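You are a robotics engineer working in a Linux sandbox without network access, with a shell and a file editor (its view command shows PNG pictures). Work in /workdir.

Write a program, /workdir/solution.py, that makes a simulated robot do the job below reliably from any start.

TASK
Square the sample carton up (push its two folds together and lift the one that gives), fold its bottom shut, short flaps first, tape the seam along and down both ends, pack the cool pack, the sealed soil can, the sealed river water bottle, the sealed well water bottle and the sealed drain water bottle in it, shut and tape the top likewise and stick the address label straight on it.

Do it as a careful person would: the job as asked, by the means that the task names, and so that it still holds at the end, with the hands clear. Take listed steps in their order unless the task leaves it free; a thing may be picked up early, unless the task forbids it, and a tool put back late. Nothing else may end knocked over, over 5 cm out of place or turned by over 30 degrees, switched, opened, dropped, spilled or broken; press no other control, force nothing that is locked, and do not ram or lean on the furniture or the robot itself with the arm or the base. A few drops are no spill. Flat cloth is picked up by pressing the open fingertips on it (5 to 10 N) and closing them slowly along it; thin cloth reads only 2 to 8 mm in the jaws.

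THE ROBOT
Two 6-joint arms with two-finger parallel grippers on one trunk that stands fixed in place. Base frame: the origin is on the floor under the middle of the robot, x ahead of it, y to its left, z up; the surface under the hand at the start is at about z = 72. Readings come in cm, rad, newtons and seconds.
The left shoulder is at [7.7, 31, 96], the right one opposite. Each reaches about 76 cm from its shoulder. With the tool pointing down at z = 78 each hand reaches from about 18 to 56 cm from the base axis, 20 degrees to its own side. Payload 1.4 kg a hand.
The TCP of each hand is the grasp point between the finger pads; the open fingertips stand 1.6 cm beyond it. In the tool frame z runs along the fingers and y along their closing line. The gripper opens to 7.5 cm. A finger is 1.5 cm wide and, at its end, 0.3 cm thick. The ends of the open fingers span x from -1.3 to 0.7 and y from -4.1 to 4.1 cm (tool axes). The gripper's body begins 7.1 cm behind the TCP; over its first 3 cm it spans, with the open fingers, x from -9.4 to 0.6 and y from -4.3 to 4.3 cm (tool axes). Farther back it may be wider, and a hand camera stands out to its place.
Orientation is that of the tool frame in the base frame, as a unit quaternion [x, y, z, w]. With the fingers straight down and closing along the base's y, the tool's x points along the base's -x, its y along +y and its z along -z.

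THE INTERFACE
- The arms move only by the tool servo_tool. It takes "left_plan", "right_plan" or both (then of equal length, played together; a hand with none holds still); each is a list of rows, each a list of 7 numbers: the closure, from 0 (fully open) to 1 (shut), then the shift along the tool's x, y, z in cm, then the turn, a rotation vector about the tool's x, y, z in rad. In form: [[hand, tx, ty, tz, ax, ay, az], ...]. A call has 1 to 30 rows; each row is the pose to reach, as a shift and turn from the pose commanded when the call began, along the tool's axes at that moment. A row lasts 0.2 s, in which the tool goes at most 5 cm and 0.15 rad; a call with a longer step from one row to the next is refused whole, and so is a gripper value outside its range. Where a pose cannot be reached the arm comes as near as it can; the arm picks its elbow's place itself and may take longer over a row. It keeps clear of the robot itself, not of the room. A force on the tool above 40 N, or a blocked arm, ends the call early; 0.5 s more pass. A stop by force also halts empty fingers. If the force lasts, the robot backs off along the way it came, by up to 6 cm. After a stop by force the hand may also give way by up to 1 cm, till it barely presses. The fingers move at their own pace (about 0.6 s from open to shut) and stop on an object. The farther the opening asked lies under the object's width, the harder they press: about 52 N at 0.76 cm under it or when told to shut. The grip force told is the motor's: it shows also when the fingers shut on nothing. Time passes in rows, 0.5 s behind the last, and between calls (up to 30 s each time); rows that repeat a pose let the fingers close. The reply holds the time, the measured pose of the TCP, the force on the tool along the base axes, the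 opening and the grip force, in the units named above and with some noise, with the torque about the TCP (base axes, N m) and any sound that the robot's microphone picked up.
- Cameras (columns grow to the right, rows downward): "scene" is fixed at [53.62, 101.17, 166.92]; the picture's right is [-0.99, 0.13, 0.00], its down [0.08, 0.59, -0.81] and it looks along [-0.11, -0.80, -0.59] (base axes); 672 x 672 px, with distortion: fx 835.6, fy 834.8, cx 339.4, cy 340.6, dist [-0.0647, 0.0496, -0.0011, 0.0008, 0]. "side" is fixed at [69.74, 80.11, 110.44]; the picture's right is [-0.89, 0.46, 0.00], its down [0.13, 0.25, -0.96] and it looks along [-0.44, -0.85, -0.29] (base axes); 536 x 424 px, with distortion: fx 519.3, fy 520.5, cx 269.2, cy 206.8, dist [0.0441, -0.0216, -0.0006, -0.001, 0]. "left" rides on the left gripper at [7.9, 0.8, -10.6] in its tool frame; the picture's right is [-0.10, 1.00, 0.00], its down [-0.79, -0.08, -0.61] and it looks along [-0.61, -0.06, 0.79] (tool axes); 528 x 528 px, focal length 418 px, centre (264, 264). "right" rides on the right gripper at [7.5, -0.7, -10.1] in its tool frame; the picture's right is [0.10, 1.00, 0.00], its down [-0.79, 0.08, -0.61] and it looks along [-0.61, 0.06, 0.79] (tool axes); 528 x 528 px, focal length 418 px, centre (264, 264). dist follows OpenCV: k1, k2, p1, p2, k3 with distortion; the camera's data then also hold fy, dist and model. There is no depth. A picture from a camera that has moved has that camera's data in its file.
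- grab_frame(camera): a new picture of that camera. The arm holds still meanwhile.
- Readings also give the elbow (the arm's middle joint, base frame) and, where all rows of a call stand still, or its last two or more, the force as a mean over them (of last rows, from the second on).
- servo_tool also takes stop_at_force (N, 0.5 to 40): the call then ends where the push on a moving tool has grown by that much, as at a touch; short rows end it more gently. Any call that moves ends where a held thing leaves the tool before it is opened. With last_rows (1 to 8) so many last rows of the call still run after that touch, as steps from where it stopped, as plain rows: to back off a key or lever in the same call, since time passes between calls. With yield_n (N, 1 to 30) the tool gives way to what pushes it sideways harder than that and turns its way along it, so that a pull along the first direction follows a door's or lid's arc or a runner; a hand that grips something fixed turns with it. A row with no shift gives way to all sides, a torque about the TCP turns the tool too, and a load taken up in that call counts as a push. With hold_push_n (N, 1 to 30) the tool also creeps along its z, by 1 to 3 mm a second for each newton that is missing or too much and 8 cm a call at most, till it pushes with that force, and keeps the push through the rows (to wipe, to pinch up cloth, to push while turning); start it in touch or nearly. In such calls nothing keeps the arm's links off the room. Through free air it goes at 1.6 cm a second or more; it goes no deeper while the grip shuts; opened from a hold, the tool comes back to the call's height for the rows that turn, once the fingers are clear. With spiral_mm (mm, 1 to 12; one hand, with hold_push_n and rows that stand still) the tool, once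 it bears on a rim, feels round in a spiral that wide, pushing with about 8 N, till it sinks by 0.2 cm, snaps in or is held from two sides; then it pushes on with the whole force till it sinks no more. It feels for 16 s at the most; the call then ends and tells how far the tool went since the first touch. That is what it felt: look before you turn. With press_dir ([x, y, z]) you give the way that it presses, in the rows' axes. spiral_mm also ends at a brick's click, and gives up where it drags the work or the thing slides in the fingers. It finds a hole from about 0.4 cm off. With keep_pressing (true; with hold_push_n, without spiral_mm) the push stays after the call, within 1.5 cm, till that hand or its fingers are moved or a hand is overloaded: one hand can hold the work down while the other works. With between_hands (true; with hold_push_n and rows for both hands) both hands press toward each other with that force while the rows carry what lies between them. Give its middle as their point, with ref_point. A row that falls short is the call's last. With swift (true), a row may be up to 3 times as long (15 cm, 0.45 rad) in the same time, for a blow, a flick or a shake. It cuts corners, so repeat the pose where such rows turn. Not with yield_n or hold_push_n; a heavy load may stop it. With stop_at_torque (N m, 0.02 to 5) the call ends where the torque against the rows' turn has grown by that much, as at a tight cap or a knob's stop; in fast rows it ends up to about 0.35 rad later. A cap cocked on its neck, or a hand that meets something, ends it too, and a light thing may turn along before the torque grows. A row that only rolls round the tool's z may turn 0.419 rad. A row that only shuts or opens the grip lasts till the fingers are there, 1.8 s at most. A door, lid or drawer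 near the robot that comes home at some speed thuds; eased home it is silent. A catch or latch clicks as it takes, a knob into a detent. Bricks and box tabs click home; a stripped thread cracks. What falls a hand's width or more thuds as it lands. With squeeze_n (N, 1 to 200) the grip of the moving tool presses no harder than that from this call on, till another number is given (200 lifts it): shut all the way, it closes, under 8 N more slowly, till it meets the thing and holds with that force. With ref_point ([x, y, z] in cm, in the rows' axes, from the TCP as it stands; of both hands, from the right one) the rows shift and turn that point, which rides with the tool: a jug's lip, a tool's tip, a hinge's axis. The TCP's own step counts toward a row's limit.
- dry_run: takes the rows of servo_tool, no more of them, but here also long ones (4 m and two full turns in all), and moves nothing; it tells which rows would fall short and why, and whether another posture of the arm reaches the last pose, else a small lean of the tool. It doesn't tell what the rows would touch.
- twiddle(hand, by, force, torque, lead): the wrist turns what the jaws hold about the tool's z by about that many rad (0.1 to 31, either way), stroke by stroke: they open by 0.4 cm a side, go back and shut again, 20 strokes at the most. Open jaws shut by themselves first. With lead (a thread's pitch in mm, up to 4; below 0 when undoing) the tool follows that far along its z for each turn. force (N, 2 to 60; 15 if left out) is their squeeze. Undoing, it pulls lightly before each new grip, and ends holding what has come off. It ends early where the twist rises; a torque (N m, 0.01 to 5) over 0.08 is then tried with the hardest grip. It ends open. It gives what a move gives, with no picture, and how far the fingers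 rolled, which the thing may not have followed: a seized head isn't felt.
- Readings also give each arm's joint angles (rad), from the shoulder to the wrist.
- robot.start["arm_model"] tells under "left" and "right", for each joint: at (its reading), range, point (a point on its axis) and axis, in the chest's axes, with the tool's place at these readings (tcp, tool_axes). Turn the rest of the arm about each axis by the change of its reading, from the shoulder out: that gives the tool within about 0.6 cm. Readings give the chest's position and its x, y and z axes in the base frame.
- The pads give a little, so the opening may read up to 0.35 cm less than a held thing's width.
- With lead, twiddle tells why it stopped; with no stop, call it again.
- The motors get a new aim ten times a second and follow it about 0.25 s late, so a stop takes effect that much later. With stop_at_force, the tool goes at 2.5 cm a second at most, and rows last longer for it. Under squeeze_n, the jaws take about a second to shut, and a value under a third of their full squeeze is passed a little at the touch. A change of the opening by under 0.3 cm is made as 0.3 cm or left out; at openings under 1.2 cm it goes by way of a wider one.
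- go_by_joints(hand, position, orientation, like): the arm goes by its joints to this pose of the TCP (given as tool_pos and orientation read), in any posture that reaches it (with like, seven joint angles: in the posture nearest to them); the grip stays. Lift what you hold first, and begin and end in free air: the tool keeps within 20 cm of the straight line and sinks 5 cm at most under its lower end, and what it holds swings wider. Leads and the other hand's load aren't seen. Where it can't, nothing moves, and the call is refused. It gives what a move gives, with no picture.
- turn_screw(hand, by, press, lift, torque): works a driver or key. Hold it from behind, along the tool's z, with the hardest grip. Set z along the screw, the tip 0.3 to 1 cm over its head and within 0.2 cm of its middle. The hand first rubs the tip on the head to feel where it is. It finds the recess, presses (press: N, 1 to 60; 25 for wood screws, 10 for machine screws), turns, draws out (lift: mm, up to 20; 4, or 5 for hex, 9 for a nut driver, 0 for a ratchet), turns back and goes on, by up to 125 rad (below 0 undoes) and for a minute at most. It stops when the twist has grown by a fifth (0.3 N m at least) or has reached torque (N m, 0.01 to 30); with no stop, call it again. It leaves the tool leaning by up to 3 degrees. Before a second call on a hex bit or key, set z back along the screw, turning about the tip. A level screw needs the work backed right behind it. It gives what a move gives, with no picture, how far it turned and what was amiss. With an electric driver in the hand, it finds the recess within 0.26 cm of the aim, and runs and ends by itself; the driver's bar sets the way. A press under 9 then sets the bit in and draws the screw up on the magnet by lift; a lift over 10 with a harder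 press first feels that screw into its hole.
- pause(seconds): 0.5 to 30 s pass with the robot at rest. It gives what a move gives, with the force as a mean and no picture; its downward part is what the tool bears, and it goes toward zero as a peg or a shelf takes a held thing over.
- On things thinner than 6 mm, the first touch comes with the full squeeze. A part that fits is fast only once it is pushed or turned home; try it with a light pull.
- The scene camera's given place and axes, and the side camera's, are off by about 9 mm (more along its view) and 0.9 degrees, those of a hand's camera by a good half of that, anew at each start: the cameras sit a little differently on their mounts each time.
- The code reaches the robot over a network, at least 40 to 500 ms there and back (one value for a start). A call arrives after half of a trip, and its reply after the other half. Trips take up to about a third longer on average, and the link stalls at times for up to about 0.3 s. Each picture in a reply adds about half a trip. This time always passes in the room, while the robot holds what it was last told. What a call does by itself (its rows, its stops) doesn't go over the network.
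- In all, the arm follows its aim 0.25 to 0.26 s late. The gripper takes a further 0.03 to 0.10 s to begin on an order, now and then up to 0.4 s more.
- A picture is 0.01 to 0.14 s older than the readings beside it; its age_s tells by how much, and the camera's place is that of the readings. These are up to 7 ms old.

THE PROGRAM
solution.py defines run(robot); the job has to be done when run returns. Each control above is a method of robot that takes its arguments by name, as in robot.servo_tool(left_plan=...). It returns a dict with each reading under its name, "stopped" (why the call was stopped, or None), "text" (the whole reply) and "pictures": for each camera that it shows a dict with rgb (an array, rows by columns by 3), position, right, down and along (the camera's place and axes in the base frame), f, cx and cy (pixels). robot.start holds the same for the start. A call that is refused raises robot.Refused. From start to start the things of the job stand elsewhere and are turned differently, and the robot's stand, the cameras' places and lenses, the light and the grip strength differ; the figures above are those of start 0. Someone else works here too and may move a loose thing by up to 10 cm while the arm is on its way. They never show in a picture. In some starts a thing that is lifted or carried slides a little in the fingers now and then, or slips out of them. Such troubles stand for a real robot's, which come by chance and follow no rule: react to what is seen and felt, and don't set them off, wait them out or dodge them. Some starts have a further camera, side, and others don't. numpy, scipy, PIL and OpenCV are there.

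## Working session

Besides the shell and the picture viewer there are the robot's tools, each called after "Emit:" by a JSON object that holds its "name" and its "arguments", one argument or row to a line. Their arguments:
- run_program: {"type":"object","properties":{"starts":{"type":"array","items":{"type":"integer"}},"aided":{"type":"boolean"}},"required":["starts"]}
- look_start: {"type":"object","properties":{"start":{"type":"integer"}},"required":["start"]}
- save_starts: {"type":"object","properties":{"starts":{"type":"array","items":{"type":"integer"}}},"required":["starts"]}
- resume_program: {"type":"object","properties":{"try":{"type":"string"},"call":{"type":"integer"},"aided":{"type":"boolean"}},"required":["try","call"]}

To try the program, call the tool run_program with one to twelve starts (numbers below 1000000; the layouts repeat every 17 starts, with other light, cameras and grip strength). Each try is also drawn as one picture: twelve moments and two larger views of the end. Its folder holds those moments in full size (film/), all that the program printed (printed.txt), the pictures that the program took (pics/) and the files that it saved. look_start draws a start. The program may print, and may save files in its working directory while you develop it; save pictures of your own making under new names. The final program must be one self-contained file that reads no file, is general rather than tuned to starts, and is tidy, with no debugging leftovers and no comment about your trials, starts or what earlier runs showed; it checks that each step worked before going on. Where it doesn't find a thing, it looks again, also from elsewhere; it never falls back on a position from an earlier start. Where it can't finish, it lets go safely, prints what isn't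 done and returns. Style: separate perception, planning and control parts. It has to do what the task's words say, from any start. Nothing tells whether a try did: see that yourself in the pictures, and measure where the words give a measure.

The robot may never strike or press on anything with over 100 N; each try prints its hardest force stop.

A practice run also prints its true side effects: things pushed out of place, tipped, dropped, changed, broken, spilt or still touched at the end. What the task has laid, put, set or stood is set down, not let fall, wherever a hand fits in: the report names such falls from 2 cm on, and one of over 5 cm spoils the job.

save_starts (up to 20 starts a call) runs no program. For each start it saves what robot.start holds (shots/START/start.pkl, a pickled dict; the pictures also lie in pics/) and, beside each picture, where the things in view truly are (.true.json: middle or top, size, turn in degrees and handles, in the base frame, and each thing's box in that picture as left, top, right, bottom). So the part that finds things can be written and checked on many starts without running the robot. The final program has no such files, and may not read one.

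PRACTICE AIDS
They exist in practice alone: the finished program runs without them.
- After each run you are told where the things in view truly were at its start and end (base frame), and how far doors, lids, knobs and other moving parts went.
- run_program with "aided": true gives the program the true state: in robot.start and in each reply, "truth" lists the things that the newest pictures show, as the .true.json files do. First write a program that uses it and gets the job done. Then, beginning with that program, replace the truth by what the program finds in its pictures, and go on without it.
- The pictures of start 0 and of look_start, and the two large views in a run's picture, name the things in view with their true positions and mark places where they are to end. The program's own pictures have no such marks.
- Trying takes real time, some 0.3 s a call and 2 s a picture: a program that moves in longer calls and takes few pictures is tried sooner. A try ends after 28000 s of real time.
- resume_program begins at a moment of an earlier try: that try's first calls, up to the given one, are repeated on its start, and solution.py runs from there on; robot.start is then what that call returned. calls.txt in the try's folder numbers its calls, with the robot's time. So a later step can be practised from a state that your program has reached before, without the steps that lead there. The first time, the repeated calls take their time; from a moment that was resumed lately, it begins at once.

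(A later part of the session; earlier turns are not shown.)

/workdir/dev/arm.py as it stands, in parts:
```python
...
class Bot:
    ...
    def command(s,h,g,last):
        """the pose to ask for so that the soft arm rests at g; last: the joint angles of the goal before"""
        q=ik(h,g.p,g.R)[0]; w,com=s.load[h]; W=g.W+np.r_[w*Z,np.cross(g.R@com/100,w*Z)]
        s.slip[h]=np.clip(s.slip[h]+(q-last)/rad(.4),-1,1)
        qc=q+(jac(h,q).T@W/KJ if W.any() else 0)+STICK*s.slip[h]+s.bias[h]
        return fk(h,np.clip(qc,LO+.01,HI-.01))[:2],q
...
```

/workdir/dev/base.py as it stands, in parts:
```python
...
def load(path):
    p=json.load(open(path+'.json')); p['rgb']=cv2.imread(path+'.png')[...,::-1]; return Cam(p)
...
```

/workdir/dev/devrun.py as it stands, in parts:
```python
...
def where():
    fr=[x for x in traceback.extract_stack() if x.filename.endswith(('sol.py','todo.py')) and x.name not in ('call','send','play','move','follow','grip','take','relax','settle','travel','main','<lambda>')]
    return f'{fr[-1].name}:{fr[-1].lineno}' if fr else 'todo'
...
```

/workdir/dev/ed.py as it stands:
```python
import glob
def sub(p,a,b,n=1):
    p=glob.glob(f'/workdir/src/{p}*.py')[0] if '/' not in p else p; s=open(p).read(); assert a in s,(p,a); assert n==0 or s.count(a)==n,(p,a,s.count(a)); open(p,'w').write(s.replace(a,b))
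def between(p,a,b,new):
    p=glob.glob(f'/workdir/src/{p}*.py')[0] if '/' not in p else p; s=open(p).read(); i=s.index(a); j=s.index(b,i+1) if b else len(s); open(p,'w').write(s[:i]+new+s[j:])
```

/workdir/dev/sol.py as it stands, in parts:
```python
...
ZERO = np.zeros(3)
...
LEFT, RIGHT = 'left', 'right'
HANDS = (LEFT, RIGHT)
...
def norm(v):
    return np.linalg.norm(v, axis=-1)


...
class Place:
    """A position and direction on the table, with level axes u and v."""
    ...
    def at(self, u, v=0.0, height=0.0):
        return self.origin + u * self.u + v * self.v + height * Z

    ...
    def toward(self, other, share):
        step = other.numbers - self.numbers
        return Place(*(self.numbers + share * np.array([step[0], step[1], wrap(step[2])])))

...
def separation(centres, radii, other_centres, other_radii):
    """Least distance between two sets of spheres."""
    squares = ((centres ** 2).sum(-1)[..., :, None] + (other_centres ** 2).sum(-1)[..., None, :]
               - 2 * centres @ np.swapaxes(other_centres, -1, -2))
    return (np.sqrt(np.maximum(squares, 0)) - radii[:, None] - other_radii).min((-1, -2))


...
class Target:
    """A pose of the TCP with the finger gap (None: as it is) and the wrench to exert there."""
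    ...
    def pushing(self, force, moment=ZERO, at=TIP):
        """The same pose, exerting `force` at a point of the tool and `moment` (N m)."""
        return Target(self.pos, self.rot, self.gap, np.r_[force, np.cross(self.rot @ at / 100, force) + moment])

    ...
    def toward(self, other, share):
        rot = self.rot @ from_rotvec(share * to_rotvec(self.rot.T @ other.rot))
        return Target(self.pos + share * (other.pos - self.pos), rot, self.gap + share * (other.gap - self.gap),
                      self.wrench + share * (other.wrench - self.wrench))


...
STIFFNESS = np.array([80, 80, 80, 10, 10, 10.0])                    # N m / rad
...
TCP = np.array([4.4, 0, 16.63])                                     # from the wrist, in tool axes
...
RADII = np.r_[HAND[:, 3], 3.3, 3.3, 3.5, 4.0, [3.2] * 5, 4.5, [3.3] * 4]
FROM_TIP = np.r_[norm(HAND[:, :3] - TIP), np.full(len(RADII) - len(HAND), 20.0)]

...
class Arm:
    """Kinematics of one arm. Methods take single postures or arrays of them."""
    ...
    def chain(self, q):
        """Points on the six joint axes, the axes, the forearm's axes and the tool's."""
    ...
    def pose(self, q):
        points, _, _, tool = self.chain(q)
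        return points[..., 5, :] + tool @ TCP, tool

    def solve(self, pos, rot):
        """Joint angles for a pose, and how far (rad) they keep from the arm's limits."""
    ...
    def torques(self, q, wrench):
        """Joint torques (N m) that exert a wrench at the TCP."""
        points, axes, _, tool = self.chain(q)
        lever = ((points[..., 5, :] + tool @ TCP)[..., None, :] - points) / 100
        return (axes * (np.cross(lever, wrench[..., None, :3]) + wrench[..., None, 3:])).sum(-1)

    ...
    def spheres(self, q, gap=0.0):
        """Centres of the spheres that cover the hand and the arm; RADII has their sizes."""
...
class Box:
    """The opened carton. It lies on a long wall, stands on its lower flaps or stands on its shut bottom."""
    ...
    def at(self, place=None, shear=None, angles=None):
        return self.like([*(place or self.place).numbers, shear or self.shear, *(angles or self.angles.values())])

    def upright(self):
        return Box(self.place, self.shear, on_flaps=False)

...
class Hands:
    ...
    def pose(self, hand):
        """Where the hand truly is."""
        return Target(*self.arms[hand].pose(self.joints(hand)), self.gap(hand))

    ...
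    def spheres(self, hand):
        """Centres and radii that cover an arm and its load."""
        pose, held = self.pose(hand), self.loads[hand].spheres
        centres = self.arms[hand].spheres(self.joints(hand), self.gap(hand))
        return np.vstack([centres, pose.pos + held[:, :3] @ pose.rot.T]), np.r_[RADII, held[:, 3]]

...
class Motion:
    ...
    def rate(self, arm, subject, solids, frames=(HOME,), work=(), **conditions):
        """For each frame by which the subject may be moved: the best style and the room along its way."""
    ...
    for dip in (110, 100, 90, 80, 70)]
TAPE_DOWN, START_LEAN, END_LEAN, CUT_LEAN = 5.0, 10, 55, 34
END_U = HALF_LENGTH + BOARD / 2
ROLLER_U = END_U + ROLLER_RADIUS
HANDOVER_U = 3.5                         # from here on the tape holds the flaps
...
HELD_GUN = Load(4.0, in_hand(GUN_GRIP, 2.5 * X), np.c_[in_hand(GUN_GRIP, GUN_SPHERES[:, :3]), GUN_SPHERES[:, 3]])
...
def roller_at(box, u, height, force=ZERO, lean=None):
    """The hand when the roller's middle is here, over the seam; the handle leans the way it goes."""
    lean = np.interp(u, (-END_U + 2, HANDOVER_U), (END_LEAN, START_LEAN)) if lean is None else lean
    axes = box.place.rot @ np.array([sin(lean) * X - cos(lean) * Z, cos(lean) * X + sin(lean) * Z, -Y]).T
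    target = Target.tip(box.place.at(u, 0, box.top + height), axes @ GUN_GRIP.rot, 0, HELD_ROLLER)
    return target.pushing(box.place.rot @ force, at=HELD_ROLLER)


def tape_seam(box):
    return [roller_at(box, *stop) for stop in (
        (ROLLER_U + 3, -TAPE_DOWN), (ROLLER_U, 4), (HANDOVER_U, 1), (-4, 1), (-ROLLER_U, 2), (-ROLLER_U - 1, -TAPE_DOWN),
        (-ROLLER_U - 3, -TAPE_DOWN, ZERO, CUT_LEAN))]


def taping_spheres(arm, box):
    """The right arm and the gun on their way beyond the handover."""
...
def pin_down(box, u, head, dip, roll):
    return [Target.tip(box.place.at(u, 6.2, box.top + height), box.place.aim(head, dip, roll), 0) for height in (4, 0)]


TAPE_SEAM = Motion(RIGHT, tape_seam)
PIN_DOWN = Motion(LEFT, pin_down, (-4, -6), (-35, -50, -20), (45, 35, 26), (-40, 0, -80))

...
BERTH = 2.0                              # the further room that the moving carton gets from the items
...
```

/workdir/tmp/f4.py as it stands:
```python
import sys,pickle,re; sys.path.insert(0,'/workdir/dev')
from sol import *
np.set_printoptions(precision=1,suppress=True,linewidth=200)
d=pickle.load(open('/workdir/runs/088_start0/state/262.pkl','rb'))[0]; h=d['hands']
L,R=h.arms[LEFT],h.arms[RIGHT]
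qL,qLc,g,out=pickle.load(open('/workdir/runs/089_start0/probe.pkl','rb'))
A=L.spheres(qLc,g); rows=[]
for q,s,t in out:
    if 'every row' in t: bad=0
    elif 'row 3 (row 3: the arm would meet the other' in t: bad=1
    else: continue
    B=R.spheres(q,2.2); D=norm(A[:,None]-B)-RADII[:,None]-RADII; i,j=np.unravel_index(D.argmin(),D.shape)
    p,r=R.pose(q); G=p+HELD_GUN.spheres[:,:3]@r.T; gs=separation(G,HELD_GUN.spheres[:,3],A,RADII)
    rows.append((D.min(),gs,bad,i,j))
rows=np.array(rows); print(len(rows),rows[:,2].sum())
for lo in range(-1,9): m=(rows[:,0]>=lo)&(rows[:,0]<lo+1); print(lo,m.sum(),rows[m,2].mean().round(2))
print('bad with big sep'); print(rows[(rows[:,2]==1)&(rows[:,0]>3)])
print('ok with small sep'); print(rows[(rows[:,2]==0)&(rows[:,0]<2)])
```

```bash
cd /workdir; cat >> tmp/f4.py <<'EOF'
from scipy.optimize import differential_evolution
def segs(arm,q):
    P,_,_,tool=arm.chain(q); sh,el,kn,wr=P[1:5]; tcp=wr+tool@TCP; t=np.linspace(0,1,25)[:,None]
    return np.array([a+(b-a)*t for a,b in ((sh,el),(el,kn),(kn,wr),(wr,wr+9*tool[:,2]),(tcp-7*tool[:,2]-4.4*tool[:,0],tcp),(wr+4*tool[:,2],tcp+tool@[8,0,-11]))])
A=segs(L,qLc); X_=[];y=[]
data=[(q,'every row' not in t) for q,s,t in out]+[(R.solve(*h.command[RIGHT])[0]+[.01,0,0,0,0,0],True),(R.solve(*h.command[RIGHT])[0]-[.02,0,0,0,0,0],False)]
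for q,b in data:
    B=segs(R,q); X_.append(norm(A[:,None,:,None]-B[None,:,None]).min((2,3))); y.append(b)
X_=np.array(X_); y=np.array(y); print(X_[-1])
def m(r): return (X_-r[:,None]-r).min((1,2))
res=differential_evolution(lambda r:np.logaddexp(0,3*m(r)*np.where(y,1,-1)).clip(0,4).sum(),[(-3,8)]*6,seed=1,maxiter=200); r=res.x; print(r,((m(r)<0)!=y).sum()); print(m(r)[(m(r)<0)!=y]); print(m(r)[-2:])
EOF
python3 tmp/f4.py | tail -12
```

```text
 [-2.  -2.5  0.  36.  16. ]
 [ 1.8 -3.2  0.  51.  32. ]
 [ 0.9  4.8  0.  38.  13. ]]
[[48.8 25.3 18.5 15.6 15.6 16.8]
 [48.7 25.1 18.7 12.4 10.1 15.9]
 [52.2 33.2 28.8 19.9 12.4 24.2]
 [49.2 37.1 32.9 24.5 16.6 25.6]
 [48.  37.9 34.8 27.7 19.8 25.7]
 [51.7 37.2 33.4 25.5 17.4 26.1]]
[8.  4.8 0.7 6.5 0.6 0.2] 24
[-0.  -1.  -0.1  0.6  5.  -1.5  0.8  3.2  1.  -3.8  0.1 -0.6  0.6 -0.1 -0.1  0.6 -2.5  0.2 -2.1 -0.6  3.   2.4 -0.8  0.6]
[0.6 1.1]
```

```bash
cd /workdir; cat > tmp/f5.py <<'EOF'
import sys,pickle,re; sys.path.insert(0,'/workdir/dev')
from sol import *
from scipy.optimize import differential_evolution
np.set_printoptions(precision=1,suppress=True,linewidth=200)
d=pickle.load(open('/workdir/runs/088_start0/state/262.pkl','rb'))[0]; h=d['hands']
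L,R=h.arms[LEFT],h.arms[RIGHT]
qL,qLc,g,out=pickle.load(open('/workdir/runs/089_start0/probe.pkl','rb'))
G=np.r_[[0,0,0,0,0,1,1,1,1,1,1,1,1,1,1]*2,[2]*10,3,3,3,4,4,4,5,5,5,6,6,6,7,7,7,8,9,9,9,9]
names='tips fing palm wrist cam link fore1 fore2 elbow upper'.split()
A=L.spheres(qLc,g); X_=[];y=[]
def gm(q):
    B=R.spheres(q,2.2); D=(norm(A[:,None]-B[:,None])-RADII[:,None]-RADII).min(0)
    return [[D[G==a][:,G==b].min() for b in range(10)] for a in range(10)]
for q,s,t in out:
    away=q.copy(); away[0]-=.7; a,b=Target(*R.pose(away),0),Target(*R.pose(q),0)
    path=[a.toward(b,x) for x in np.linspace(0,1,25)]
    X_.append(gm(R.solve(np.array([p.pos for p in path]),np.array([p.rot for p in path]))[0])); y.append('every row' not in t)
X_.append(gm(R.solve(*h.command[RIGHT])[0][None]+[.01,0,0,0,0,0])); y.append(True)
X_=np.array(X_); y=np.array(y)
def m(r): return (X_-r[:,None]-r).min((1,2))
for seed in (1,2):
    r=differential_evolution(lambda r:np.logaddexp(0,2*m(r)*np.where(y,1,-1)).clip(0,6).sum()+.05*(r**2).sum(),[(-3,6)]*10,seed=seed,maxiter=200).x
    print(dict(zip(names,r.round(1).tolist())),((m(r)<0)!=y).sum()); print(m(r)[(m(r)<0)!=y], m(r)[-1])
EOF
python3 tmp/f5.py
```

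```text
{'tips': -1.2, 'fing': -1.2, 'palm': -2.0, 'wrist': 0.6, 'cam': -3.0, 'link': 0.1, 'fore1': 2.9, 'fore2': -0.0, 'elbow': 5.3, 'upper': -0.1} 14
[ 4.   1.5 -0.4  0.5 -0.4  0.3  0.1 -0.1  0.3 -1.   0.4 -2.1  0.2  1.1] 1.0640802776618858
{'tips': -1.2, 'fing': -1.2, 'palm': -1.9, 'wrist': 0.6, 'cam': -3.0, 'link': 0.1, 'fore1': 2.9, 'fore2': -0.1, 'elbow': 5.3, 'upper': -0.1} 14
[ 4.   1.5 -0.4  0.5 -0.4  0.3  0.  -0.1  0.3 -1.   0.4 -2.2  0.2  1.1] 1.0663199191634227
```

```bash
cd /workdir/dev; cp todo_main.py todo.py; python3 - <<'EOF'
from ed import *
sub('b_robot',"FROM_TIP = np.r_","BERTH = RADII + np.r_[np.zeros(len(HAND) + 3), [3.0] * 6, 5.0, np.zeros(4)]         # kept between the two arms\nFROM_TIP = np.r_")
EOF
grep -n "RADII" ../src/*.py | cut -c1-190
```

```text
../src/b_robot.py:26:RADII = np.r_[HAND[:, 3], 3.3, 3.3, 3.5, 4.0, [3.2] * 5, 4.5, [3.3] * 4]
../src/b_robot.py:27:BERTH = RADII + np.r_[np.zeros(len(HAND) + 3), [3.0] * 6, 5.0, np.zeros(4)]         # kept between the two arms
../src/b_robot.py:28:FROM_TIP = np.r_[norm(HAND[:, :3] - TIP), np.full(len(RADII) - len(HAND), 20.0)]
../src/b_robot.py:114:        """Centres of the spheres that cover the hand and the arm; RADII has their sizes."""
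../src/b_robot.py:126:    return np.minimum(clearance(spheres, RADII, TRUNK),
../src/b_robot.py:127:                      clearance(spheres[..., :outer, :], RADII[:outer], SHOULDERS))
../src/c_control.py:80:        return np.vstack([centres, pose.pos + held[:, :3] @ pose.rot.T]), np.r_[RADII, held[:, 3]]
../src/d_perception.py:136:            centres, radii = (part[:len(RADII)] for part in self.hands.spheres(hand))
../src/e_planning.py:43:    room = [trunk_clearance(spheres) - 1.5, clearance(spheres, RADII, solids),
../src/e_planning.py:44:            ((spheres[..., PAST_TIP, 2] - RADII[PAST_TIP] - TABLE_Z) / TAPER).min(-1)]
../src/e_planning.py:46:        room.append(separation(spheres, RADII, *other))
../src/e_planning.py:53:                 separation(load, held[:, 3], spheres[..., links, :], RADII[links])]
../src/e_planning.py:62:    spheres, radii = hand_spheres(pos, rot, gap)[..., PAST_TIP[own], :], RADII[PAST_TIP[own]]
../src/f_motions.py:256:    return centres.reshape(-1, 3), np.tile(np.r_[RADII, HELD_GUN.spheres[:, 3]], len(way))
../src/g_layout.py:92:    room = np.minimum(room[left, right], separation(spheres[LEFT][left], RADII, spheres[RIGHT][right], RADII).min(-1) - 2)
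../src/h_items.py:30:    other = arms[OTHER[hand]].spheres(PARKED, FULL_GAP)[::4], RADII[::4] + 4
../src/h_items.py:91:        return np.c_[centres, np.resize(RADII, len(centres))]
../src/j_worker.py:48:            if separation(there, RADII, *self.hands.spheres(OTHER[hand])) < (8 if hand in list(targets)[:1] else 1):
```

```bash
cd /workdir/dev; sed -n 132,140p ../src/d_perception.py; python3 - <<'EOF'
from ed import *
sub('c_',"np.r_[RADII, held[:, 3]]","np.r_[BERTH, held[:, 3]]")
sub('e_',"room.append(separation(spheres, RADII, *other))","room.append(separation(spheres, BERTH, *other))")
sub('f_',"np.tile(np.r_[RADII, HELD_GUN","np.tile(np.r_[BERTH, HELD_GUN")
sub('g_layout',"separation(spheres[LEFT][left], RADII, spheres[RIGHT][right], RADII).min(-1) - 2)","separation(spheres[LEFT][left], BERTH, spheres[RIGHT][right], BERTH).min(-1) - 2)")
sub('j_',"separation(there, RADII,","separation(there, BERTH,")
sub('d_',"centres, radii = (part[:len(RADII)] for part in self.hands.spheres(hand))","centres, radii = self.hands.spheres(hand)[0][:len(RADII)], RADII")
EOF
./build; cd ..; cat > tmp/f2.py <<'EOF'
import sys; sys.path.insert(0,'/workdir/dev')
from sol import *
np.set_printoptions(precision=2,suppress=True,linewidth=200)
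arms={h:Arm(h) for h in HANDS}; L,R=arms[LEFT],arms[RIGHT]
def comp(arm,t,d=-Z):
    q=arm.solve(t.pos,t.rot)[0]; w=t.pushing(10*d).wrench
    return norm(arm.pose(q+arm.torques(q,w)/STIFFNESS)[0]-t.pos)/10
for W in (Place(42,-12,-60),Place(42,-20,-52)):
 for box in (Box(W,90),Box(W,90).upright()):
  print(W.numbers,box.on_flaps)
  other=taping_spheres(R,box); out=[]
  for st in itertools.product((4,1,-2,-5),(-20,-35,-50,-65,-80,-95),(26,35,45,55),(0,-40,40,-80,80)):
    t=pin_down(box,*st)[1]; q,lee=L.solve(t.pos,t.rot)
    if lee>.1:
        s=separation(L.spheres(q,0),BERTH,*other)
        if s>.5: out.append((round(float(comp(L,t)),2),round(float(s),1),st))
  print('  stiff',sorted(out)[:4]); print('  wide',sorted(out,key=lambda x:-x[1])[:5]); print('  ok',sorted([x for x in out if x[1]>2.2])[:5])
EOF
python3 tmp/f2.py
```

```text
    def hide_robot(self, picture):
        picture.hide(BEAM_BALLS, np.full(len(BEAM_BALLS), 5.0), DULL)
        for hand in HANDS:
            centres, radii = (part[:len(RADII)] for part in self.hands.spheres(hand))
            picture.hide(centres, radii + (0.7 if hand == picture.name else 2.5), DULL)
            if hand != picture.name:
                picture.hide(centres[len(HAND):], radii[len(HAND):] + 1, {PALE})

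[ 42. -12. -60.] TrueTraceback (most recent call last):
  File "/workdir/tmp/f2.py", line 15, in <module>
    s=separation(L.spheres(q,0),BERTH,*other)
  File "/workdir/dev/sol.py", line 169, in separation
    return (np.sqrt(np.maximum(squares, 0)) - radii[:, None] - other_radii).min((-1, -2))
                                              ~~~~~^^^^^^^^^
TypeError: 'float' object is not subscriptable
```

```bash
cd /workdir; sed -n 160,172p dev/sol.py; grep -n "BERTH" src/*.py | cut -c1-170
```

```text
    for solid in solids:
        least = np.minimum(least, (solid.distance(centres) - radii).min(-1))
    return least


def separation(centres, radii, other_centres, other_radii):
    """Least distance between two sets of spheres."""
    squares = ((centres ** 2).sum(-1)[..., :, None] + (other_centres ** 2).sum(-1)[..., None, :]
               - 2 * centres @ np.swapaxes(other_centres, -1, -2))
    return (np.sqrt(np.maximum(squares, 0)) - radii[:, None] - other_radii).min((-1, -2))


TIP = np.array([0.1, 0.0, 1.6])          # the shut fingertips in the tool frame
src/b_robot.py:27:BERTH = RADII + np.r_[np.zeros(len(HAND) + 3), [3.0] * 6, 5.0, np.zeros(4)]         # kept between the two arms
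src/c_control.py:80:        return np.vstack([centres, pose.pos + held[:, :3] @ pose.rot.T]), np.r_[BERTH, held[:, 3]]
src/e_planning.py:46:        room.append(separation(spheres, BERTH, *other))
src/f_motions.py:256:    return centres.reshape(-1, 3), np.tile(np.r_[BERTH, HELD_GUN.spheres[:, 3]], len(way))
src/g_layout.py:5:BERTH = 2.0                              # the further room that the moving carton gets from the items
src/g_layout.py:57:        zone = np.vstack([as_spheres(place.world(floor), BERTH), DRIVE.sweep(box.at(place), DRIVE.styles[0]),
src/g_layout.py:92:    room = np.minimum(room[left, right], separation(spheres[LEFT][left], BERTH, spheres[RIGHT][right], BERTH).min(-1) - 2)
src/g_layout.py:127:    return np.vstack([as_spheres(tube_sweep(lying, standing), BERTH), FORK_FLAP[hand].sweep(lying, style)])
src/g_layout.py:152:        spheres = np.vstack([zone, as_spheres(place.moved(DRIFT).world(sheet), BERTH), STOP_FOLD.sweep(place, ratings[0][0][index]),
src/g_layout.py:164:                                 *(as_spheres(stop.world(sheet), BERTH / 2) for stop in path[1:])])
src/j_worker.py:48:            if separation(there, BERTH, *self.hands.spheres(OTHER[hand])) < (8 if hand in list(targets)[:1] else 1):
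```

```bash
cd /workdir; sed -i 's/BERTH/WIDE_RADII/g' src/b_robot.py src/c_control.py src/e_planning.py src/f_motions.py src/j_worker.py tmp/f2.py; sed -i '92s/BERTH/WIDE_RADII/g' src/g_layout.py; sed -i 's/^WIDE_RADII = \(.*\])\) *# kept/WIDE_RADII = \1    # kept/' src/b_robot.py; cat dev/build; cat > dev/dups.py <<'EOF'
import ast,collections
t=ast.parse(open('/workdir/dev/sol.py').read()); c=collections.Counter()
for n in t.body:
    if isinstance(n,(ast.FunctionDef,ast.ClassDef)): c[n.name]+=1
    if isinstance(n,ast.Assign):
        for x in n.targets:
            for y in ast.walk(x):
                if isinstance(y,ast.Name): c[y.id]+=1
d=[k for k,v in c.items() if v>1]
if d: print('DUPLICATE',d)
EOF
echo 'python3 /workdir/dev/dups.py' >> dev/build; dev/build; python3 tmp/f2.py
```

```text
#!/bin/bash
# builds dev/sol.py from src; "build final" also writes solution.py
cat /workdir/src/[a-z]_*.py > /workdir/dev/sol.py
if [ "$1" = final ]; then cp /workdir/dev/sol.py /workdir/solution.py; else cp /workdir/dev/stub.py /workdir/solution.py; fi
python3 -m py_compile /workdir/dev/sol.py
[ 42. -12. -60.] True
  stiff []
  wide []
  ok []
[ 42. -12. -60.] False
  stiff []
  wide []
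  ok []
[ 42. -20. -52.] True
  stiff [(0.68, 0.7, (-5, -50, 26, -80)), (0.73, 0.6, (-5, -50, 26, 0)), (0.73, 0.8, (-5, -35, 35, -80)), (0.74, 0.6, (-5, -35, 35, -40))]
  wide [(0.9, 2.1, (-5, -20, 26, -40)), (0.85, 1.8, (-5, -35, 26, 0)), (0.76, 1.6, (-5, -35, 26, -40)), (0.74, 1.5, (-5, -35, 26, -80)), (0.85, 1.2, (-5, -20, 35, -40))]
  ok []
[ 42. -20. -52.] False
  stiff [(0.67, 0.5, (-5, -50, 35, -80)), (0.68, 1.3, (-5, -50, 26, -80)), (0.68, 1.5, (-5, -50, 26, -40)), (0.71, 0.6, (-5, -35, 45, -80))]
  wide [(0.77, 2.9, (-5, -35, 26, -40)), (0.76, 2.8, (-5, -35, 35, -40)), (0.74, 2.5, (-5, -50, 26, 0)), (0.9, 2.1, (-5, -20, 26, -40)), (0.74, 1.9, (-5, -35, 26, -80))]
  ok [(0.74, 2.5, (-5, -50, 26, 0)), (0.76, 2.8, (-5, -35, 35, -40)), (0.77, 2.9, (-5, -35, 26, -40))]
```

```bash
cd /workdir; cat > tmp/f2.py <<'EOF'
import sys; sys.path.insert(0,'/workdir/dev')
from sol import *
np.set_printoptions(precision=1,suppress=True,linewidth=200)
arms={h:Arm(h) for h in HANDS}; L,R=arms[LEFT],arms[RIGHT]
def comp(arm,t,d=-Z):
    q=arm.solve(t.pos,t.rot)[0]; w=t.pushing(10*d).wrench
    return norm(arm.pose(q+arm.torques(q,w)/STIFFNESS)[0]-t.pos)/10
for W in (Place(42,-12,-60),Place(44,-12,-70),Place(42,-16,-60),Place(44,-16,-68),Place(42,-20,-60),Place(42,-20,-52),Place(40,-22,-60),Place(44,-22,-60)):
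 for box in (Box(W,90),Box(W,90).upright()):
  C,r=taping_spheres(R,box); n=len(RADII); C=C.reshape(5,-1,3); r=r.reshape(5,-1)[0]; out=[]
  for st in itertools.product((-2,-5,-7.5),(-5,-20,-35,-50,-65),(26,35,45,55),(0,-40,-80)):
    t=pin_down(box,*st)[1]; q,lee=L.solve(t.pos,t.rot)
    if lee>.1:
        S=L.spheres(q,0); a=separation(S,WIDE_RADII,C[:,:n],r[:n]); g=separation(S,RADII,C[:,n:],r[n:])
        out.append((min(a.min(),g.min(),3)-3*max(0,comp(L,t)-.7),st,round(float(comp(L,t)),2),a,g))
  print(W.numbers,box.on_flaps,*max(out,key=lambda x:x[0])[1:])
EOF
python3 tmp/f2.py; sed -n 1,66p src/g_layout.py
```

```text
[ 42. -12. -60.] True (-7.5, -20, 26, -40) 0.65 [15.8  6.6 -0.1  2.8  2.1] [10.3  4.   2.1  2.2  1.9]
[ 42. -12. -60.] False (-7.5, -20, 26, -40) 0.65 [15.8  6.1  1.6  3.7  2.2] [10.3  4.   2.2  2.2  1.9]
[ 44. -12. -70.] True (-7.5, -5, 26, -80) 0.69 [19.5  5.4 -5.9 -3.3 -2.5] [10.2  4.  -2.1 -2.9 -2.8]
[ 44. -12. -70.] False (-7.5, -5, 26, -80) 0.68 [19.5  4.8 -3.5 -0.4 -1. ] [10.2  4.   0.  -2.9 -2.8]
[ 42. -16. -60.] True (-7.5, -20, 26, -40) 0.72 [15.8  7.8  0.8  3.6  2.5] [10.3  4.   2.2  2.2  1.9]
[ 42. -16. -60.] False (-7.5, -20, 26, -40) 0.72 [15.8  7.1  1.9  3.6  2.5] [10.3  4.   2.2  2.2  1.9]
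[ 44. -16. -68.] True (-7.5, -5, 26, -80) 0.77 [19.5  7.1 -3.5 -1.  -1.6] [10.2  4.  -1.9 -2.9 -2.8]
[ 44. -16. -68.] False (-7.5, -20, 26, -40) 0.69 [15.8  5.2 -1.6  1.9  1.3] [10.3  4.   2.2  2.2  1.9]
[ 42. -20. -60.] True (-7.5, -20, 26, -40) 0.79 [15.8  8.4  1.7  3.7  2.8] [10.3  4.   2.2  2.2  1.9]
[ 42. -20. -60.] False (-7.5, -20, 26, -40) 0.79 [15.8  8.1  2.2  3.7  2.8] [10.3  4.   2.2  2.2  1.9]
[ 42. -20. -52.] True (-7.5, -50, 26, -40) 0.64 [14.4  9.7  3.1  5.1  5.5] [10.3  4.2  4.9  5.9  5.4]
[ 42. -20. -52.] False (-5, -50, 26, -40) 0.68 [13.2  9.2  3.4  6.3  5.6] [8.1 3.  6.2 6.9 5.9]
[ 40. -22. -60.] True (-7.5, -35, 26, 0) 0.78 [14.2  5.7  2.7  5.7  3.9] [10.3  2.3  2.   2.6  1.8]
[ 40. -22. -60.] False (-7.5, -35, 26, -40) 0.7 [15.3  8.8  2.9  7.1  6. ] [10.3  4.1  4.   4.   3.7]
[ 44. -22. -60.] True (-7.5, -20, 26, -40) 0.83 [15.8  8.5  1.7  3.8  2.8] [10.3  4.   2.2  2.2  1.9]
[ 44. -22. -60.] False (-7.5, -20, 26, -40) 0.84 [15.8  8.5  2.3  3.8  2.8] [10.3  4.   2.2  2.2  1.9]
# ---- where to work

TUBE_SHEAR = 49                          # about where the squared tube comes to rest when it is let go
DRIFT = -2.0                             # how far squaring up pushes the carton along its length
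BERTH = 2.0                              # the further room that the moving carton gets from the items


def as_spheres(points, radius=0.0):
    return np.c_[points, np.full(len(points), radius)]


def room_for(spheres, solids):
    return float(clearance(spheres[:, :3], spheres[:, 3], solids))


def in_the_way(world, zone):
    return [item for item in world.items if room_for(zone, item.solids()) < 1.1]


def all_but_flap(box, side):
    return [panel for index, panel in enumerate(box.panels()) if index != 2 * SIDES.index(side) + 1]


def box_steps(box):
    """The motions at a standing box, each with what it has to keep clear of."""
    steps = [(motion, {}) for motion in (SKI_ON, *ROLL_LONG.values(), *SHUT_LONG.values())]
    steps += [(TAPE_SEAM, {'held': HELD_GUN.spheres})]
    for hand in HANDS:
        steps += [(FOLD_SHORT[hand], {'work': all_but_flap(box, END[hand])}), (BACK_WALL[hand], {'work': box.panels()})]
    return steps


def swing_of(box):
    """The space that the box takes while it is turned over."""
    return [Solid.on(box.place, (-HALF_LENGTH - BOARD / 2, HALF_LENGTH + BOARD / 2), (-14, 14), (0, 30))]


def plan_work(world, arms):
    """Places for folding and taping, best first, each with its merit and the spheres it needs free."""
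    fixtures = world.fixtures()
    foot, floor = patch((-12, 12), (-8.4, 8.4), 3.0, 2.6), patch((-12.5, 12.5), (-12.5, 9), 3.0, 2.6)
    places = [Place(*numbers) for numbers in grid(np.arange(38, 55, 2), np.arange(-28, 5, 2), (-38, -45, -52, -60))]
    places = [place for place in places if world.table.inset(place.world(floor)).min() > 0
              and clearance(place.world(floor), 0.0, fixtures) > 1.5
              and clearance(place.world(foot), 0.0, world.gun.solids(world.gun_home)) > -0.8]
    box, rooms = Box(HOME, 90), np.full(len(places), 3.0)
    turning = [(motion, {'work': swing_of(box)}) for motion in (DRIVE, PIVOT)]
    for subject, steps in ((box.upright(), [(REACH_IN, {})] + box_steps(box.upright())), (box, box_steps(box) + turning)):
        for motion, conditions in steps:
            if places:
                rooms = np.minimum(rooms, motion.rate(arms[motion.hand], subject, fixtures, places, **conditions)[1])
                places, rooms = [place for place, room in zip(places, rooms) if room > -1], rooms[rooms > -1]
    plans = []
    for place, room in zip(places, rooms):
        for taped in (box.at(place), box.at(place).upright()):
            room = min(room, PIN_DOWN.rate(arms[LEFT], taped, fixtures, other=taping_spheres(arms[RIGHT], taped))[1][0])
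        zone = np.vstack([as_spheres(place.world(floor), BERTH), DRIVE.sweep(box.at(place), DRIVE.styles[0]),
                          PIVOT.sweep(box.at(place), (50, 45, 30))])
        plans.append((min(room, 2) + 0.2 * room - 0.4 * len(in_the_way(world, zone)), place, zone))
    return sorted(plans, key=lambda plan: -plan[0])


def slide_path(world, goal):
    """Places for the flat carton on its way to a goal, or None."""
    start, outline = world.carton.place.moved(8), border((-19.6, 19.6), (-FLAT_SIDE, FLAT_SIDE), 0.6)
    end, best = goal.moved(8), (0.1, None)
```

```bash
cd /workdir; cat > tmp/f6.py <<'EOF'
import sys; sys.path.insert(0,'/workdir/dev')
from sol import *
np.set_printoptions(precision=1,suppress=True,linewidth=200)
arms={h:Arm(h) for h in HANDS}; L,R=arms[LEFT],arms[RIGHT]
leans=(10,20,30,40,50,60,70,80,90)
for W in (Place(42,-12,-60),Place(42,-20,-60)):
 box=Box(W,90)
 for st in ((-7.5,-20,26,-40),(-6,-35,35,-40)):
  t=pin_down(box,*st)[1]; S=L.spheres(L.solve(t.pos,t.rot)[0],0); print(W.numbers,st,leans)
  for u,h in ((-4,1),(-8,1),(-11.2,1),(-12.4,-1),(-12.4,-5)):
    o=[]
    for lean in leans:
        g=roller_at(box,u,h,ZERO,lean); q,lee=R.solve(g.pos,g.rot)
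        o.append(f'{separation(S,WIDE_RADII,R.spheres(q,2.2),WIDE_RADII):4.1f}/{separation(S,RADII,g.pos+HELD_GUN.spheres[:,:3]@g.rot.T,HELD_GUN.spheres[:,3]):4.1f}/{lee:.1f}')
    print(f'  {u:5} {h:2}',*o)
EOF
python3 tmp/f6.py
```

```text
[ 42. -12. -60.] (-7.5, -20, 26, -40) (10, 20, 30, 40, 50, 60, 70, 80, 90)
     -4  1 11.3/ 4.0/0.9  9.9/ 4.0/0.9  8.6/ 4.0/0.9  5.1/ 4.0/0.8  3.2/ 4.0/0.7  2.9/ 2.8/0.6  3.5/ 2.1/0.5  4.4/ 2.0/0.4  3.0/ 2.5/0.3
     -8  1 10.2/ 2.6/1.0  8.3/ 2.6/1.0  5.6/ 2.6/0.9  2.7/ 2.6/0.7  1.9/ 2.5/0.6  1.8/ 2.3/0.5  2.5/ 2.0/0.4  4.0/ 2.0/0.4  4.1/ 2.0/0.4
  -11.2  1  8.5/ 2.8/1.0  6.0/ 2.8/0.9  3.5/ 2.7/0.8  1.2/ 2.7/0.6  0.9/ 1.7/0.5  1.5/ 2.6/0.4  2.6/ 2.6/0.4  4.7/ 2.8/0.3  6.1/ 2.3/0.3
  -12.4 -1  7.2/ 2.7/0.9  4.8/ 2.8/0.9  2.7/ 2.3/0.7  1.5/ 2.1/0.6  1.1/ 2.2/0.5  1.9/ 2.2/0.4  3.6/ 2.6/0.4  4.7/ 2.1/0.3  5.9/ 1.4/0.3
  -12.4 -5  6.4/ 2.6/0.8  4.9/ 2.0/0.9  2.9/ 2.0/0.7  2.6/ 2.5/0.6  2.6/ 2.0/0.5  4.1/ 2.0/0.4  5.9/ 1.5/0.4  5.9/ 1.3/0.3  7.0/ 1.8/0.3
[ 42. -12. -60.] (-6, -35, 35, -40) (10, 20, 30, 40, 50, 60, 70, 80, 90)
     -4  1  9.5/ 3.2/0.9  8.0/ 3.2/0.9  6.3/ 3.2/0.9  4.2/ 3.2/0.8  3.2/ 3.2/0.7  2.7/ 3.2/0.6  2.4/ 3.2/0.5  4.4/ 3.2/0.4  6.5/ 3.1/0.3
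     -8  1  7.6/ 2.9/1.0  6.0/ 2.9/1.0  4.0/ 2.9/0.9  1.8/ 2.9/0.7 -0.2/ 2.9/0.6 -0.7/ 2.9/0.5 -0.1/ 2.9/0.4  3.0/ 2.9/0.4  6.7/ 2.9/0.4
  -11.2  1  6.0/ 3.4/1.0  5.0/ 3.4/0.9  2.4/ 3.5/0.8 -1.1/ 2.3/0.6 -2.6/ 2.2/0.5 -3.2/ 2.4/0.4 -1.3/ 3.9/0.4  2.6/ 4.2/0.3  4.1/ 4.2/0.3
  -12.4 -1  5.7/ 3.3/0.9  4.1/ 3.2/0.9  1.4/ 3.2/0.7 -1.5/ 2.8/0.6 -2.0/ 2.4/0.5 -2.3/ 3.2/0.4  0.3/ 4.0/0.4  2.8/ 5.3/0.3  4.7/ 5.2/0.3
  -12.4 -5  6.7/ 3.1/0.8  4.7/ 3.1/0.9  2.5/ 3.5/0.7  0.8/ 3.1/0.6  0.2/ 3.4/0.5  1.0/ 4.2/0.4  4.1/ 5.3/0.4  5.1/ 5.4/0.3  6.2/ 5.2/0.3
[ 42. -20. -60.] (-7.5, -20, 26, -40) (10, 20, 30, 40, 50, 60, 70, 80, 90)
     -4  1 11.3/ 4.0/0.8  9.9/ 4.0/0.8  9.0/ 4.0/0.8  7.2/ 4.0/0.7  5.0/ 4.0/0.6  4.3/ 2.8/0.6  4.1/ 2.1/0.6  4.8/ 2.0/0.4  3.0/ 2.5/0.1
     -8  1 10.2/ 2.6/0.8  9.5/ 2.6/0.8  6.9/ 2.6/0.8  4.7/ 2.6/0.8  3.2/ 2.6/0.7  2.9/ 2.3/0.6  2.9/ 2.0/0.5  4.1/ 2.0/0.4  4.1/ 2.0/0.1
  -11.2  1  9.7/ 2.8/0.8  7.1/ 2.8/0.8  4.8/ 2.7/0.8  3.1/ 2.7/0.7  2.3/ 2.6/0.6  2.2/ 2.6/0.5  2.9/ 2.6/0.4  4.5/ 2.8/0.4  6.3/ 2.3/0.2
  -12.4 -1  8.3/ 2.7/0.8  5.8/ 2.8/0.8  3.8/ 2.3/0.8  2.6/ 2.1/0.7  2.4/ 2.2/0.6  2.6/ 2.2/0.5  3.9/ 2.6/0.4  6.1/ 2.1/0.3  6.9/ 1.4/0.2
  -12.4 -5  6.4/ 2.6/0.6  5.8/ 2.0/0.6  4.1/ 2.0/0.6  3.5/ 2.5/0.7  3.4/ 2.0/0.6  4.3/ 2.0/0.5  6.0/ 1.5/0.4  6.4/ 1.3/0.3  7.0/ 1.8/0.0
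[ 42. -20. -60.] (-6, -35, 35, -40) (10, 20, 30, 40, 50, 60, 70, 80, 90)
     -4  1  9.5/ 3.2/0.8  8.6/ 3.2/0.8  6.9/ 3.2/0.8  5.9/ 3.2/0.7  5.2/ 3.2/0.6  4.7/ 3.2/0.6  4.1/ 3.2/0.6  5.0/ 3.2/0.4  6.5/ 3.1/0.1
     -8  1  8.2/ 2.9/0.8  6.5/ 2.9/0.8  5.4/ 2.9/0.8  4.3/ 2.9/0.8  2.5/ 2.9/0.7  1.6/ 2.9/0.6  1.0/ 2.9/0.5  2.8/ 2.9/0.4  6.3/ 2.9/0.1
  -11.2  1  6.5/ 3.4/0.8  5.3/ 3.4/0.8  4.8/ 3.5/0.8  2.6/ 3.6/0.7 -0.2/ 3.7/0.6 -0.7/ 3.0/0.5 -1.0/ 4.0/0.4  1.7/ 4.2/0.4  5.7/ 4.2/0.2
  -12.4 -1  6.1/ 3.3/0.8  5.2/ 3.2/0.8  4.1/ 3.2/0.8  1.6/ 3.3/0.7 -0.5/ 3.6/0.6 -0.9/ 3.4/0.5 -0.1/ 5.0/0.4  3.2/ 5.3/0.3  7.5/ 5.2/0.2
  -12.4 -5  6.7/ 3.1/0.6  6.1/ 3.1/0.6  4.9/ 3.5/0.6  2.6/ 3.1/0.7  1.8/ 3.4/0.6  1.3/ 4.2/0.5  3.2/ 5.3/0.4  6.7/ 5.4/0.3  9.0/ 5.2/0.0
```

```bash
cd /workdir; grep -n "GUN_SPHERES\|^ROLLER\|GUN_MID" src/b_things.py; grep -n "def make_gun" -B12 -A22 src/b_things.py
```

```text
136:GUN_MID = 2.9                                                       # height of the lying gun's middle plane
137:ROLLER, ROLL = np.array([14.15, -5.05, 0.0]), np.array([3.3, 0.9, 0.0])
138:ROLLER_RADIUS = 1.2
139:GUN_SPHERES = np.array(
133-    return Thing('address label', pattern, outlines, [((-6, 6), (-3.3, 8.5), (0, 7.5), 0)], 360)
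134-
135-
136-GUN_MID = 2.9                                                       # height of the lying gun's middle plane
137-ROLLER, ROLL = np.array([14.15, -5.05, 0.0]), np.array([3.3, 0.9, 0.0])
138-ROLLER_RADIUS = 1.2
139-GUN_SPHERES = np.array(
140-    [[u, -1.7, 0, 1.9] for u in (-14, -11, -8, -5)]
141-    + [[*(ROLL + 3.2 * heading(angle) + side * Z), 2.3] for angle in range(0, 360, 45) for side in (-1, 1)]
142-    + [[u, v, side, 1.5] for u, v in (ROLLER[:2], (12.8, -3.2), (10.5, -3)) for side in (-1.6, 1.6)])
143-
144-
145:def make_gun():
146-    """The tape gun on its side; u runs from the handle to the head."""
147-    pattern = [(ring(*ROLL[:2], (1.5, 3.0), 5.3), {RED}), (ring(*ROLL[:2], (4.5, 4.7), 5.3), {CARD}),
148-               (patch((-14, -4.5), (-1.7, -1.7), 4.2, 1.0), {RED}), (ring(*ROLLER[:2], (0.5,), 5.0), DULL),
149-               (np.vstack([ring(*ROLLER[:2], (2.6,), 4.0)[[0, 6, 7]], ring(*ROLL[:2], (7.0,), 4.0)[1:4]]), {TABLE})]
150-    outlines = [([drum(*ROLL[:2], 3.75, (5.3,))], {RED}, {CARD}),
151-                ([cuboid((-15.2, -3.5), (-2.7, -0.7), (1.5, 4.3))], {RED}, {TABLE}),
152-                ([drum(*ROLL[:2], 5.35, (0.5, 5.3))], {CARD}, {TABLE}),
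153-                ([drum(*ROLLER[:2], ROLLER_RADIUS, (0.4, 5.4))], DULL, {TABLE, PALE})]
154-    blocks = [((-15.4, -2), (-2.8, -0.6), (0, 4.5), 0), ((3.3, 3.3), (0.9, 0.9), (0, 5.8), 5.35),
155-              ((8, 15.4), (-6.3, -1.5), (0, 5.6), 0)]
156-    return Thing('tape gun', pattern, outlines, blocks, 360)
157-
158-
159-HALF_LENGTH, HALF_WIDTH, BOARD = 11.7, 8.18, 0.36                   # of the walls' middle planes
160-FLAP, LONG_HINGE, SHORT_HINGE = 8.05, 5.07, 4.7                     # hinges: from the walls' middle
161-FLAT_ENDS, FLAT_SIDE = (-11.55, 27.6), LONG_HINGE + FLAP
162-
163-
164-def make_flat_carton():
165-    """The flat carton, placed by its lower long wall: folds at u = FLAT_ENDS, bottom flaps along -v."""
166-    inner = (FLAT_ENDS[0] + 1.5, FLAT_ENDS[1] - 1.5), (1.5 - FLAT_SIDE, FLAT_SIDE - 1.5)
167-    outer = (FLAT_ENDS[0] - 1.5, FLAT_ENDS[1] + 1.5), (-1.5 - FLAT_SIDE, FLAT_SIDE + 1.5)
```

```bash
cd /workdir/dev; python3 - <<'EOF'
from ed import *
sub('f_',"= 5.0, 10, 55, 34","= 5.2, 10, 78, 34")
sub('f_',"np.interp(u, (-END_U + 2, HANDOVER_U), (END_LEAN, START_LEAN))","np.interp(u, (-4, HANDOVER_U), (END_LEAN, START_LEAN))")
sub('f_',"""(HANDOVER_U, 1), (-4, 1), (-ROLLER_U, 2), (-ROLLER_U - 1, -TAPE_DOWN),
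        (-ROLLER_U - 3, -TAPE_DOWN, ZERO, CUT_LEAN))]""","""(HANDOVER_U, 1), (-2, 1), (-7, 1), (-ROLLER_U, 1),
        (-ROLLER_U, -TAPE_DOWN), (-ROLLER_U, -TAPE_DOWN, ZERO, 52), (-ROLLER_U - 1, -TAPE_DOWN, ZERO, CUT_LEAN))]""")
sub('f_',"box.place.at(u, 6.2, box.top + height)","box.place.at(u, 5.8, box.top + height)")
sub('f_',"(-4, -6), (-35, -50, -20), (45, 35, 26), (-40, 0, -80))","(-4.5, -6, -7.5), (-50, -35, -20), (35, 26), (-40, 0, -80))")
EOF
./build; cd ..; cat > tmp/f2.py <<'EOF'
import sys; sys.path.insert(0,'/workdir/dev')
from sol import *
np.set_printoptions(precision=1,suppress=True,linewidth=200)
arms={h:Arm(h) for h in HANDS}; L,R=arms[LEFT],arms[RIGHT]
def comp(arm,t,d=-Z):
    q=arm.solve(t.pos,t.rot)[0]; w=t.pushing(10*d).wrench
    return norm(arm.pose(q+arm.torques(q,w)/STIFFNESS)[0]-t.pos)/10
for W in (Place(42,-12,-60),Place(42,-12,-52),Place(42,-16,-60),Place(42,-20,-60),Place(42,-20,-52),Place(40,-22,-60),Place(44,-22,-60)):
 for box in (Box(W,90),Box(W,90).upright()):
  C,r=taping_spheres(R,box); (st,),(room,)=PIN_DOWN.rate(L,box,[],other=(C,r)); n=len(RADII); C=C.reshape(7,-1,3); r=r.reshape(7,-1)[0]
  t=pin_down(box,*st)[1]; q,lee=L.solve(t.pos,t.rot)
  S=L.spheres(q,0); a=separation(S,WIDE_RADII,C[:,:n],r[:n]); g=separation(S,RADII,C[:,n:],r[n:])
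  print(W.numbers,int(box.on_flaps),st,round(room,1),round(comp(L,t),2),a,g,TAPE_SEAM.rate(R,box,[],held=HELD_GUN.spheres)[1])
EOF
python3 tmp/f2.py
```

```text
[ 42. -12. -60.] 1 (-7.5, -35, 26, -40) 1.9 0.57 [15.1  5.1  4.3  2.2  5.1  1.9  2.4] [10.2  4.7  2.4  3.9  4.9  3.4  3.5] [2.7]
[ 42. -12. -60.] 0 (-4.5, -35, 26, -40) 2.3 0.62 [13.2  5.6  7.4  4.2  6.5  3.9  3.3] [7.4 3.2 2.7 4.8 5.  4.2 3.4] [-3.5]
[ 42. -12. -52.] 1 (-4.5, -35, 26, -40) 2.3 0.64 [13.2  5.9  6.5  4.2  6.8  4.   4.4] [7.4 3.2 2.7 4.1 5.  4.2 3.4] [1.7]
[ 42. -12. -52.] 0 (-4.5, -50, 26, -40) 2.4 0.59 [12.7  6.4  8.7  5.6  9.4  5.2  4.5] [7.4 3.3 2.9 6.4 8.5 6.  5.2] [-4.9]
[ 42. -16. -60.] 1 (-7.5, -35, 26, -40) 2.3 0.62 [15.1  5.8  4.9  2.8  7.3  2.9  3.8] [10.2  4.7  2.4  3.9  4.9  3.4  3.5] [2.7]
[ 42. -16. -60.] 0 (-4.5, -35, 26, -40) 2.3 0.67 [13.2  5.7  7.   6.1  9.5  3.9  3.7] [7.4 3.2 2.7 4.8 5.  4.2 3.4] [-3.5]
[ 42. -20. -60.] 1 (-7.5, -35, 26, -40) 2.4 0.68 [15.1  6.6  5.5  2.8  8.3  4.   5.2] [10.2  4.7  2.4  3.9  4.9  3.4  3.5] [2.7]
[ 42. -20. -60.] 0 (-4.5, -35, 26, -40) 2.3 0.74 [13.2  5.8  6.7  5.7  8.9  4.   4.3] [7.4 3.2 2.7 4.8 5.  4.2 3.4] [-3.5]
[ 42. -20. -52.] 1 (-6, -50, 26, -80) 2.5 0.66 [17.1  8.3  5.6  4.6  8.6  4.7  5.8] [8.7 4.2 2.5 5.5 5.3 5.4 5.7] [1.7]
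[ 42. -20. -52.] 0 (-4.5, -50, 26, -80) 2.5 0.68 [16.6  8.5  7.5  7.4 11.9  5.5  5.8] [7.4 3.2 3.  5.6 5.4 5.4 5.4] [-0.9]
[ 40. -22. -60.] 1 (-6, -35, 26, -40) 2.4 0.73 [14.1  6.5  5.7  3.2  8.5  4.2  5.5] [8.8 4.1 2.4 4.5 4.9 3.6 3.4] [1.9]
[ 40. -22. -60.] 0 (-4.5, -35, 26, -40) 2.3 0.76 [13.2  6.1  7.7  6.8  8.8  5.3  5.6] [7.4 3.2 2.7 4.8 5.  4.2 3.4] [-3.8]
[ 44. -22. -60.] 1 (-7.5, -35, 26, -40) 1.3 0.72 [15.1  6.6  4.5  1.3  6.5  3.4  4.9] [10.2  4.7  2.4  3.9  4.9  3.4  3.5] [3.9]
[ 44. -22. -60.] 0 (-4.5, -35, 26, -40) 2.3 0.79 [13.2  5.9  4.9  3.2  8.1  2.8  3.7] [7.4 3.2 2.7 4.8 5.  4.2 3.4] [-3.4]
```

```bash
cd /workdir/dev; python3 - <<'EOF'
from ed import *
sub('f_',"TAPE_DOWN, START_LEAN, END_LEAN, CUT_LEAN = 5.2, 10, 78, 34","TAPE_DOWN = 5.2\nSTART_LEAN, EDGE_LEAN, END_LEAN, CUT_LEAN = 10, 78, 54, 34")
sub('f_',"""    lean = np.interp(u, (-4, HANDOVER_U), (END_LEAN, START_LEAN)) if lean is None else lean
""","""    if lean is None:
        lean = np.interp(u, (-4, HANDOVER_U), (np.interp(height, (-TAPE_DOWN, 0), (END_LEAN, EDGE_LEAN)), START_LEAN))
""")
sub('f_',"(-ROLLER_U, -TAPE_DOWN), (-ROLLER_U, -TAPE_DOWN, ZERO, 52), (","(-ROLLER_U, -2), (-ROLLER_U, -TAPE_DOWN), (")
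EOF
./build; cd ..;  python3 tmp/f2.py
```

```text
[ 42. -12. -60.] 1 (-7.5, -35, 26, -40) 1.9 0.57 [15.1  5.1  4.3  2.2  2.1  1.9  2.4] [10.2  4.7  2.4  3.9  4.3  3.4  3.5] [4.8]
[ 42. -12. -60.] 0 (-4.5, -35, 26, -40) 2.3 0.62 [13.2  5.6  7.4  4.2  5.   4.3  3.3] [7.4 3.2 2.7 4.8 5.8 4.3 3.4] [1.1]
[ 42. -12. -52.] 1 (-4.5, -35, 26, -40) 2.3 0.64 [13.2  5.9  6.5  4.2  4.6  4.1  4.4] [7.4 3.2 2.7 4.1 5.3 4.3 3.4] [2.2]
[ 42. -12. -52.] 0 (-4.5, -50, 26, -40) 2.4 0.59 [12.7  6.4  8.7  5.6  6.4  5.7  4.5] [7.4 3.3 2.9 6.4 6.6 6.2 5.2] [0.1]
[ 42. -16. -60.] 1 (-7.5, -35, 26, -40) 2.3 0.62 [15.1  5.8  4.9  2.8  2.4  2.9  3.8] [10.2  4.7  2.4  3.9  4.3  3.4  3.5] [5.]
[ 42. -16. -60.] 0 (-4.5, -35, 26, -40) 2.3 0.67 [13.2  5.7  7.   6.1  5.5  4.2  3.7] [7.4 3.2 2.7 4.8 5.8 4.3 3.4] [1.1]
[ 42. -20. -60.] 1 (-7.5, -35, 26, -40) 2.4 0.68 [15.1  6.6  5.5  2.8  2.7  3.8  5.2] [10.2  4.7  2.4  3.9  4.3  3.4  3.5] [4.5]
[ 42. -20. -60.] 0 (-4.5, -35, 26, -40) 2.3 0.74 [13.2  5.8  6.7  5.7  4.8  4.2  4.3] [7.4 3.2 2.7 4.8 5.8 4.3 3.4] [1.1]
[ 42. -20. -52.] 1 (-6, -50, 26, -80) 2.5 0.66 [17.1  8.3  5.6  4.6  4.1  4.5  5.8] [8.7 4.2 2.5 5.5 5.3 5.4 5.7] [2.3]
[ 42. -20. -52.] 0 (-4.5, -50, 26, -80) 2.5 0.68 [16.6  8.5  7.5  7.4  6.5  5.6  5.8] [7.4 3.2 3.  5.6 5.4 5.5 5.4] [-0.]
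[ 40. -22. -60.] 1 (-6, -35, 26, -40) 2.4 0.73 [14.1  6.5  5.7  3.2  3.   4.   5.5] [8.8 4.1 2.4 4.5 5.1 3.7 3.4] [3.1]
[ 40. -22. -60.] 0 (-4.5, -35, 26, -40) 2.3 0.76 [13.2  6.1  7.7  6.8  6.   5.4  5.6] [7.4 3.2 2.7 4.8 5.8 4.3 3.4] [0.3]
[ 44. -22. -60.] 1 (-7.5, -35, 26, -40) 1.3 0.72 [15.1  6.6  4.5  1.3  1.4  3.3  4.9] [10.2  4.7  2.4  3.9  4.3  3.4  3.5] [6.2]
[ 44. -22. -60.] 0 (-4.5, -35, 26, -40) 2.3 0.79 [13.2  5.9  4.9  3.2  2.6  2.8  3.7] [7.4 3.2 2.7 4.8 5.8 4.3 3.4] [1.9]
```

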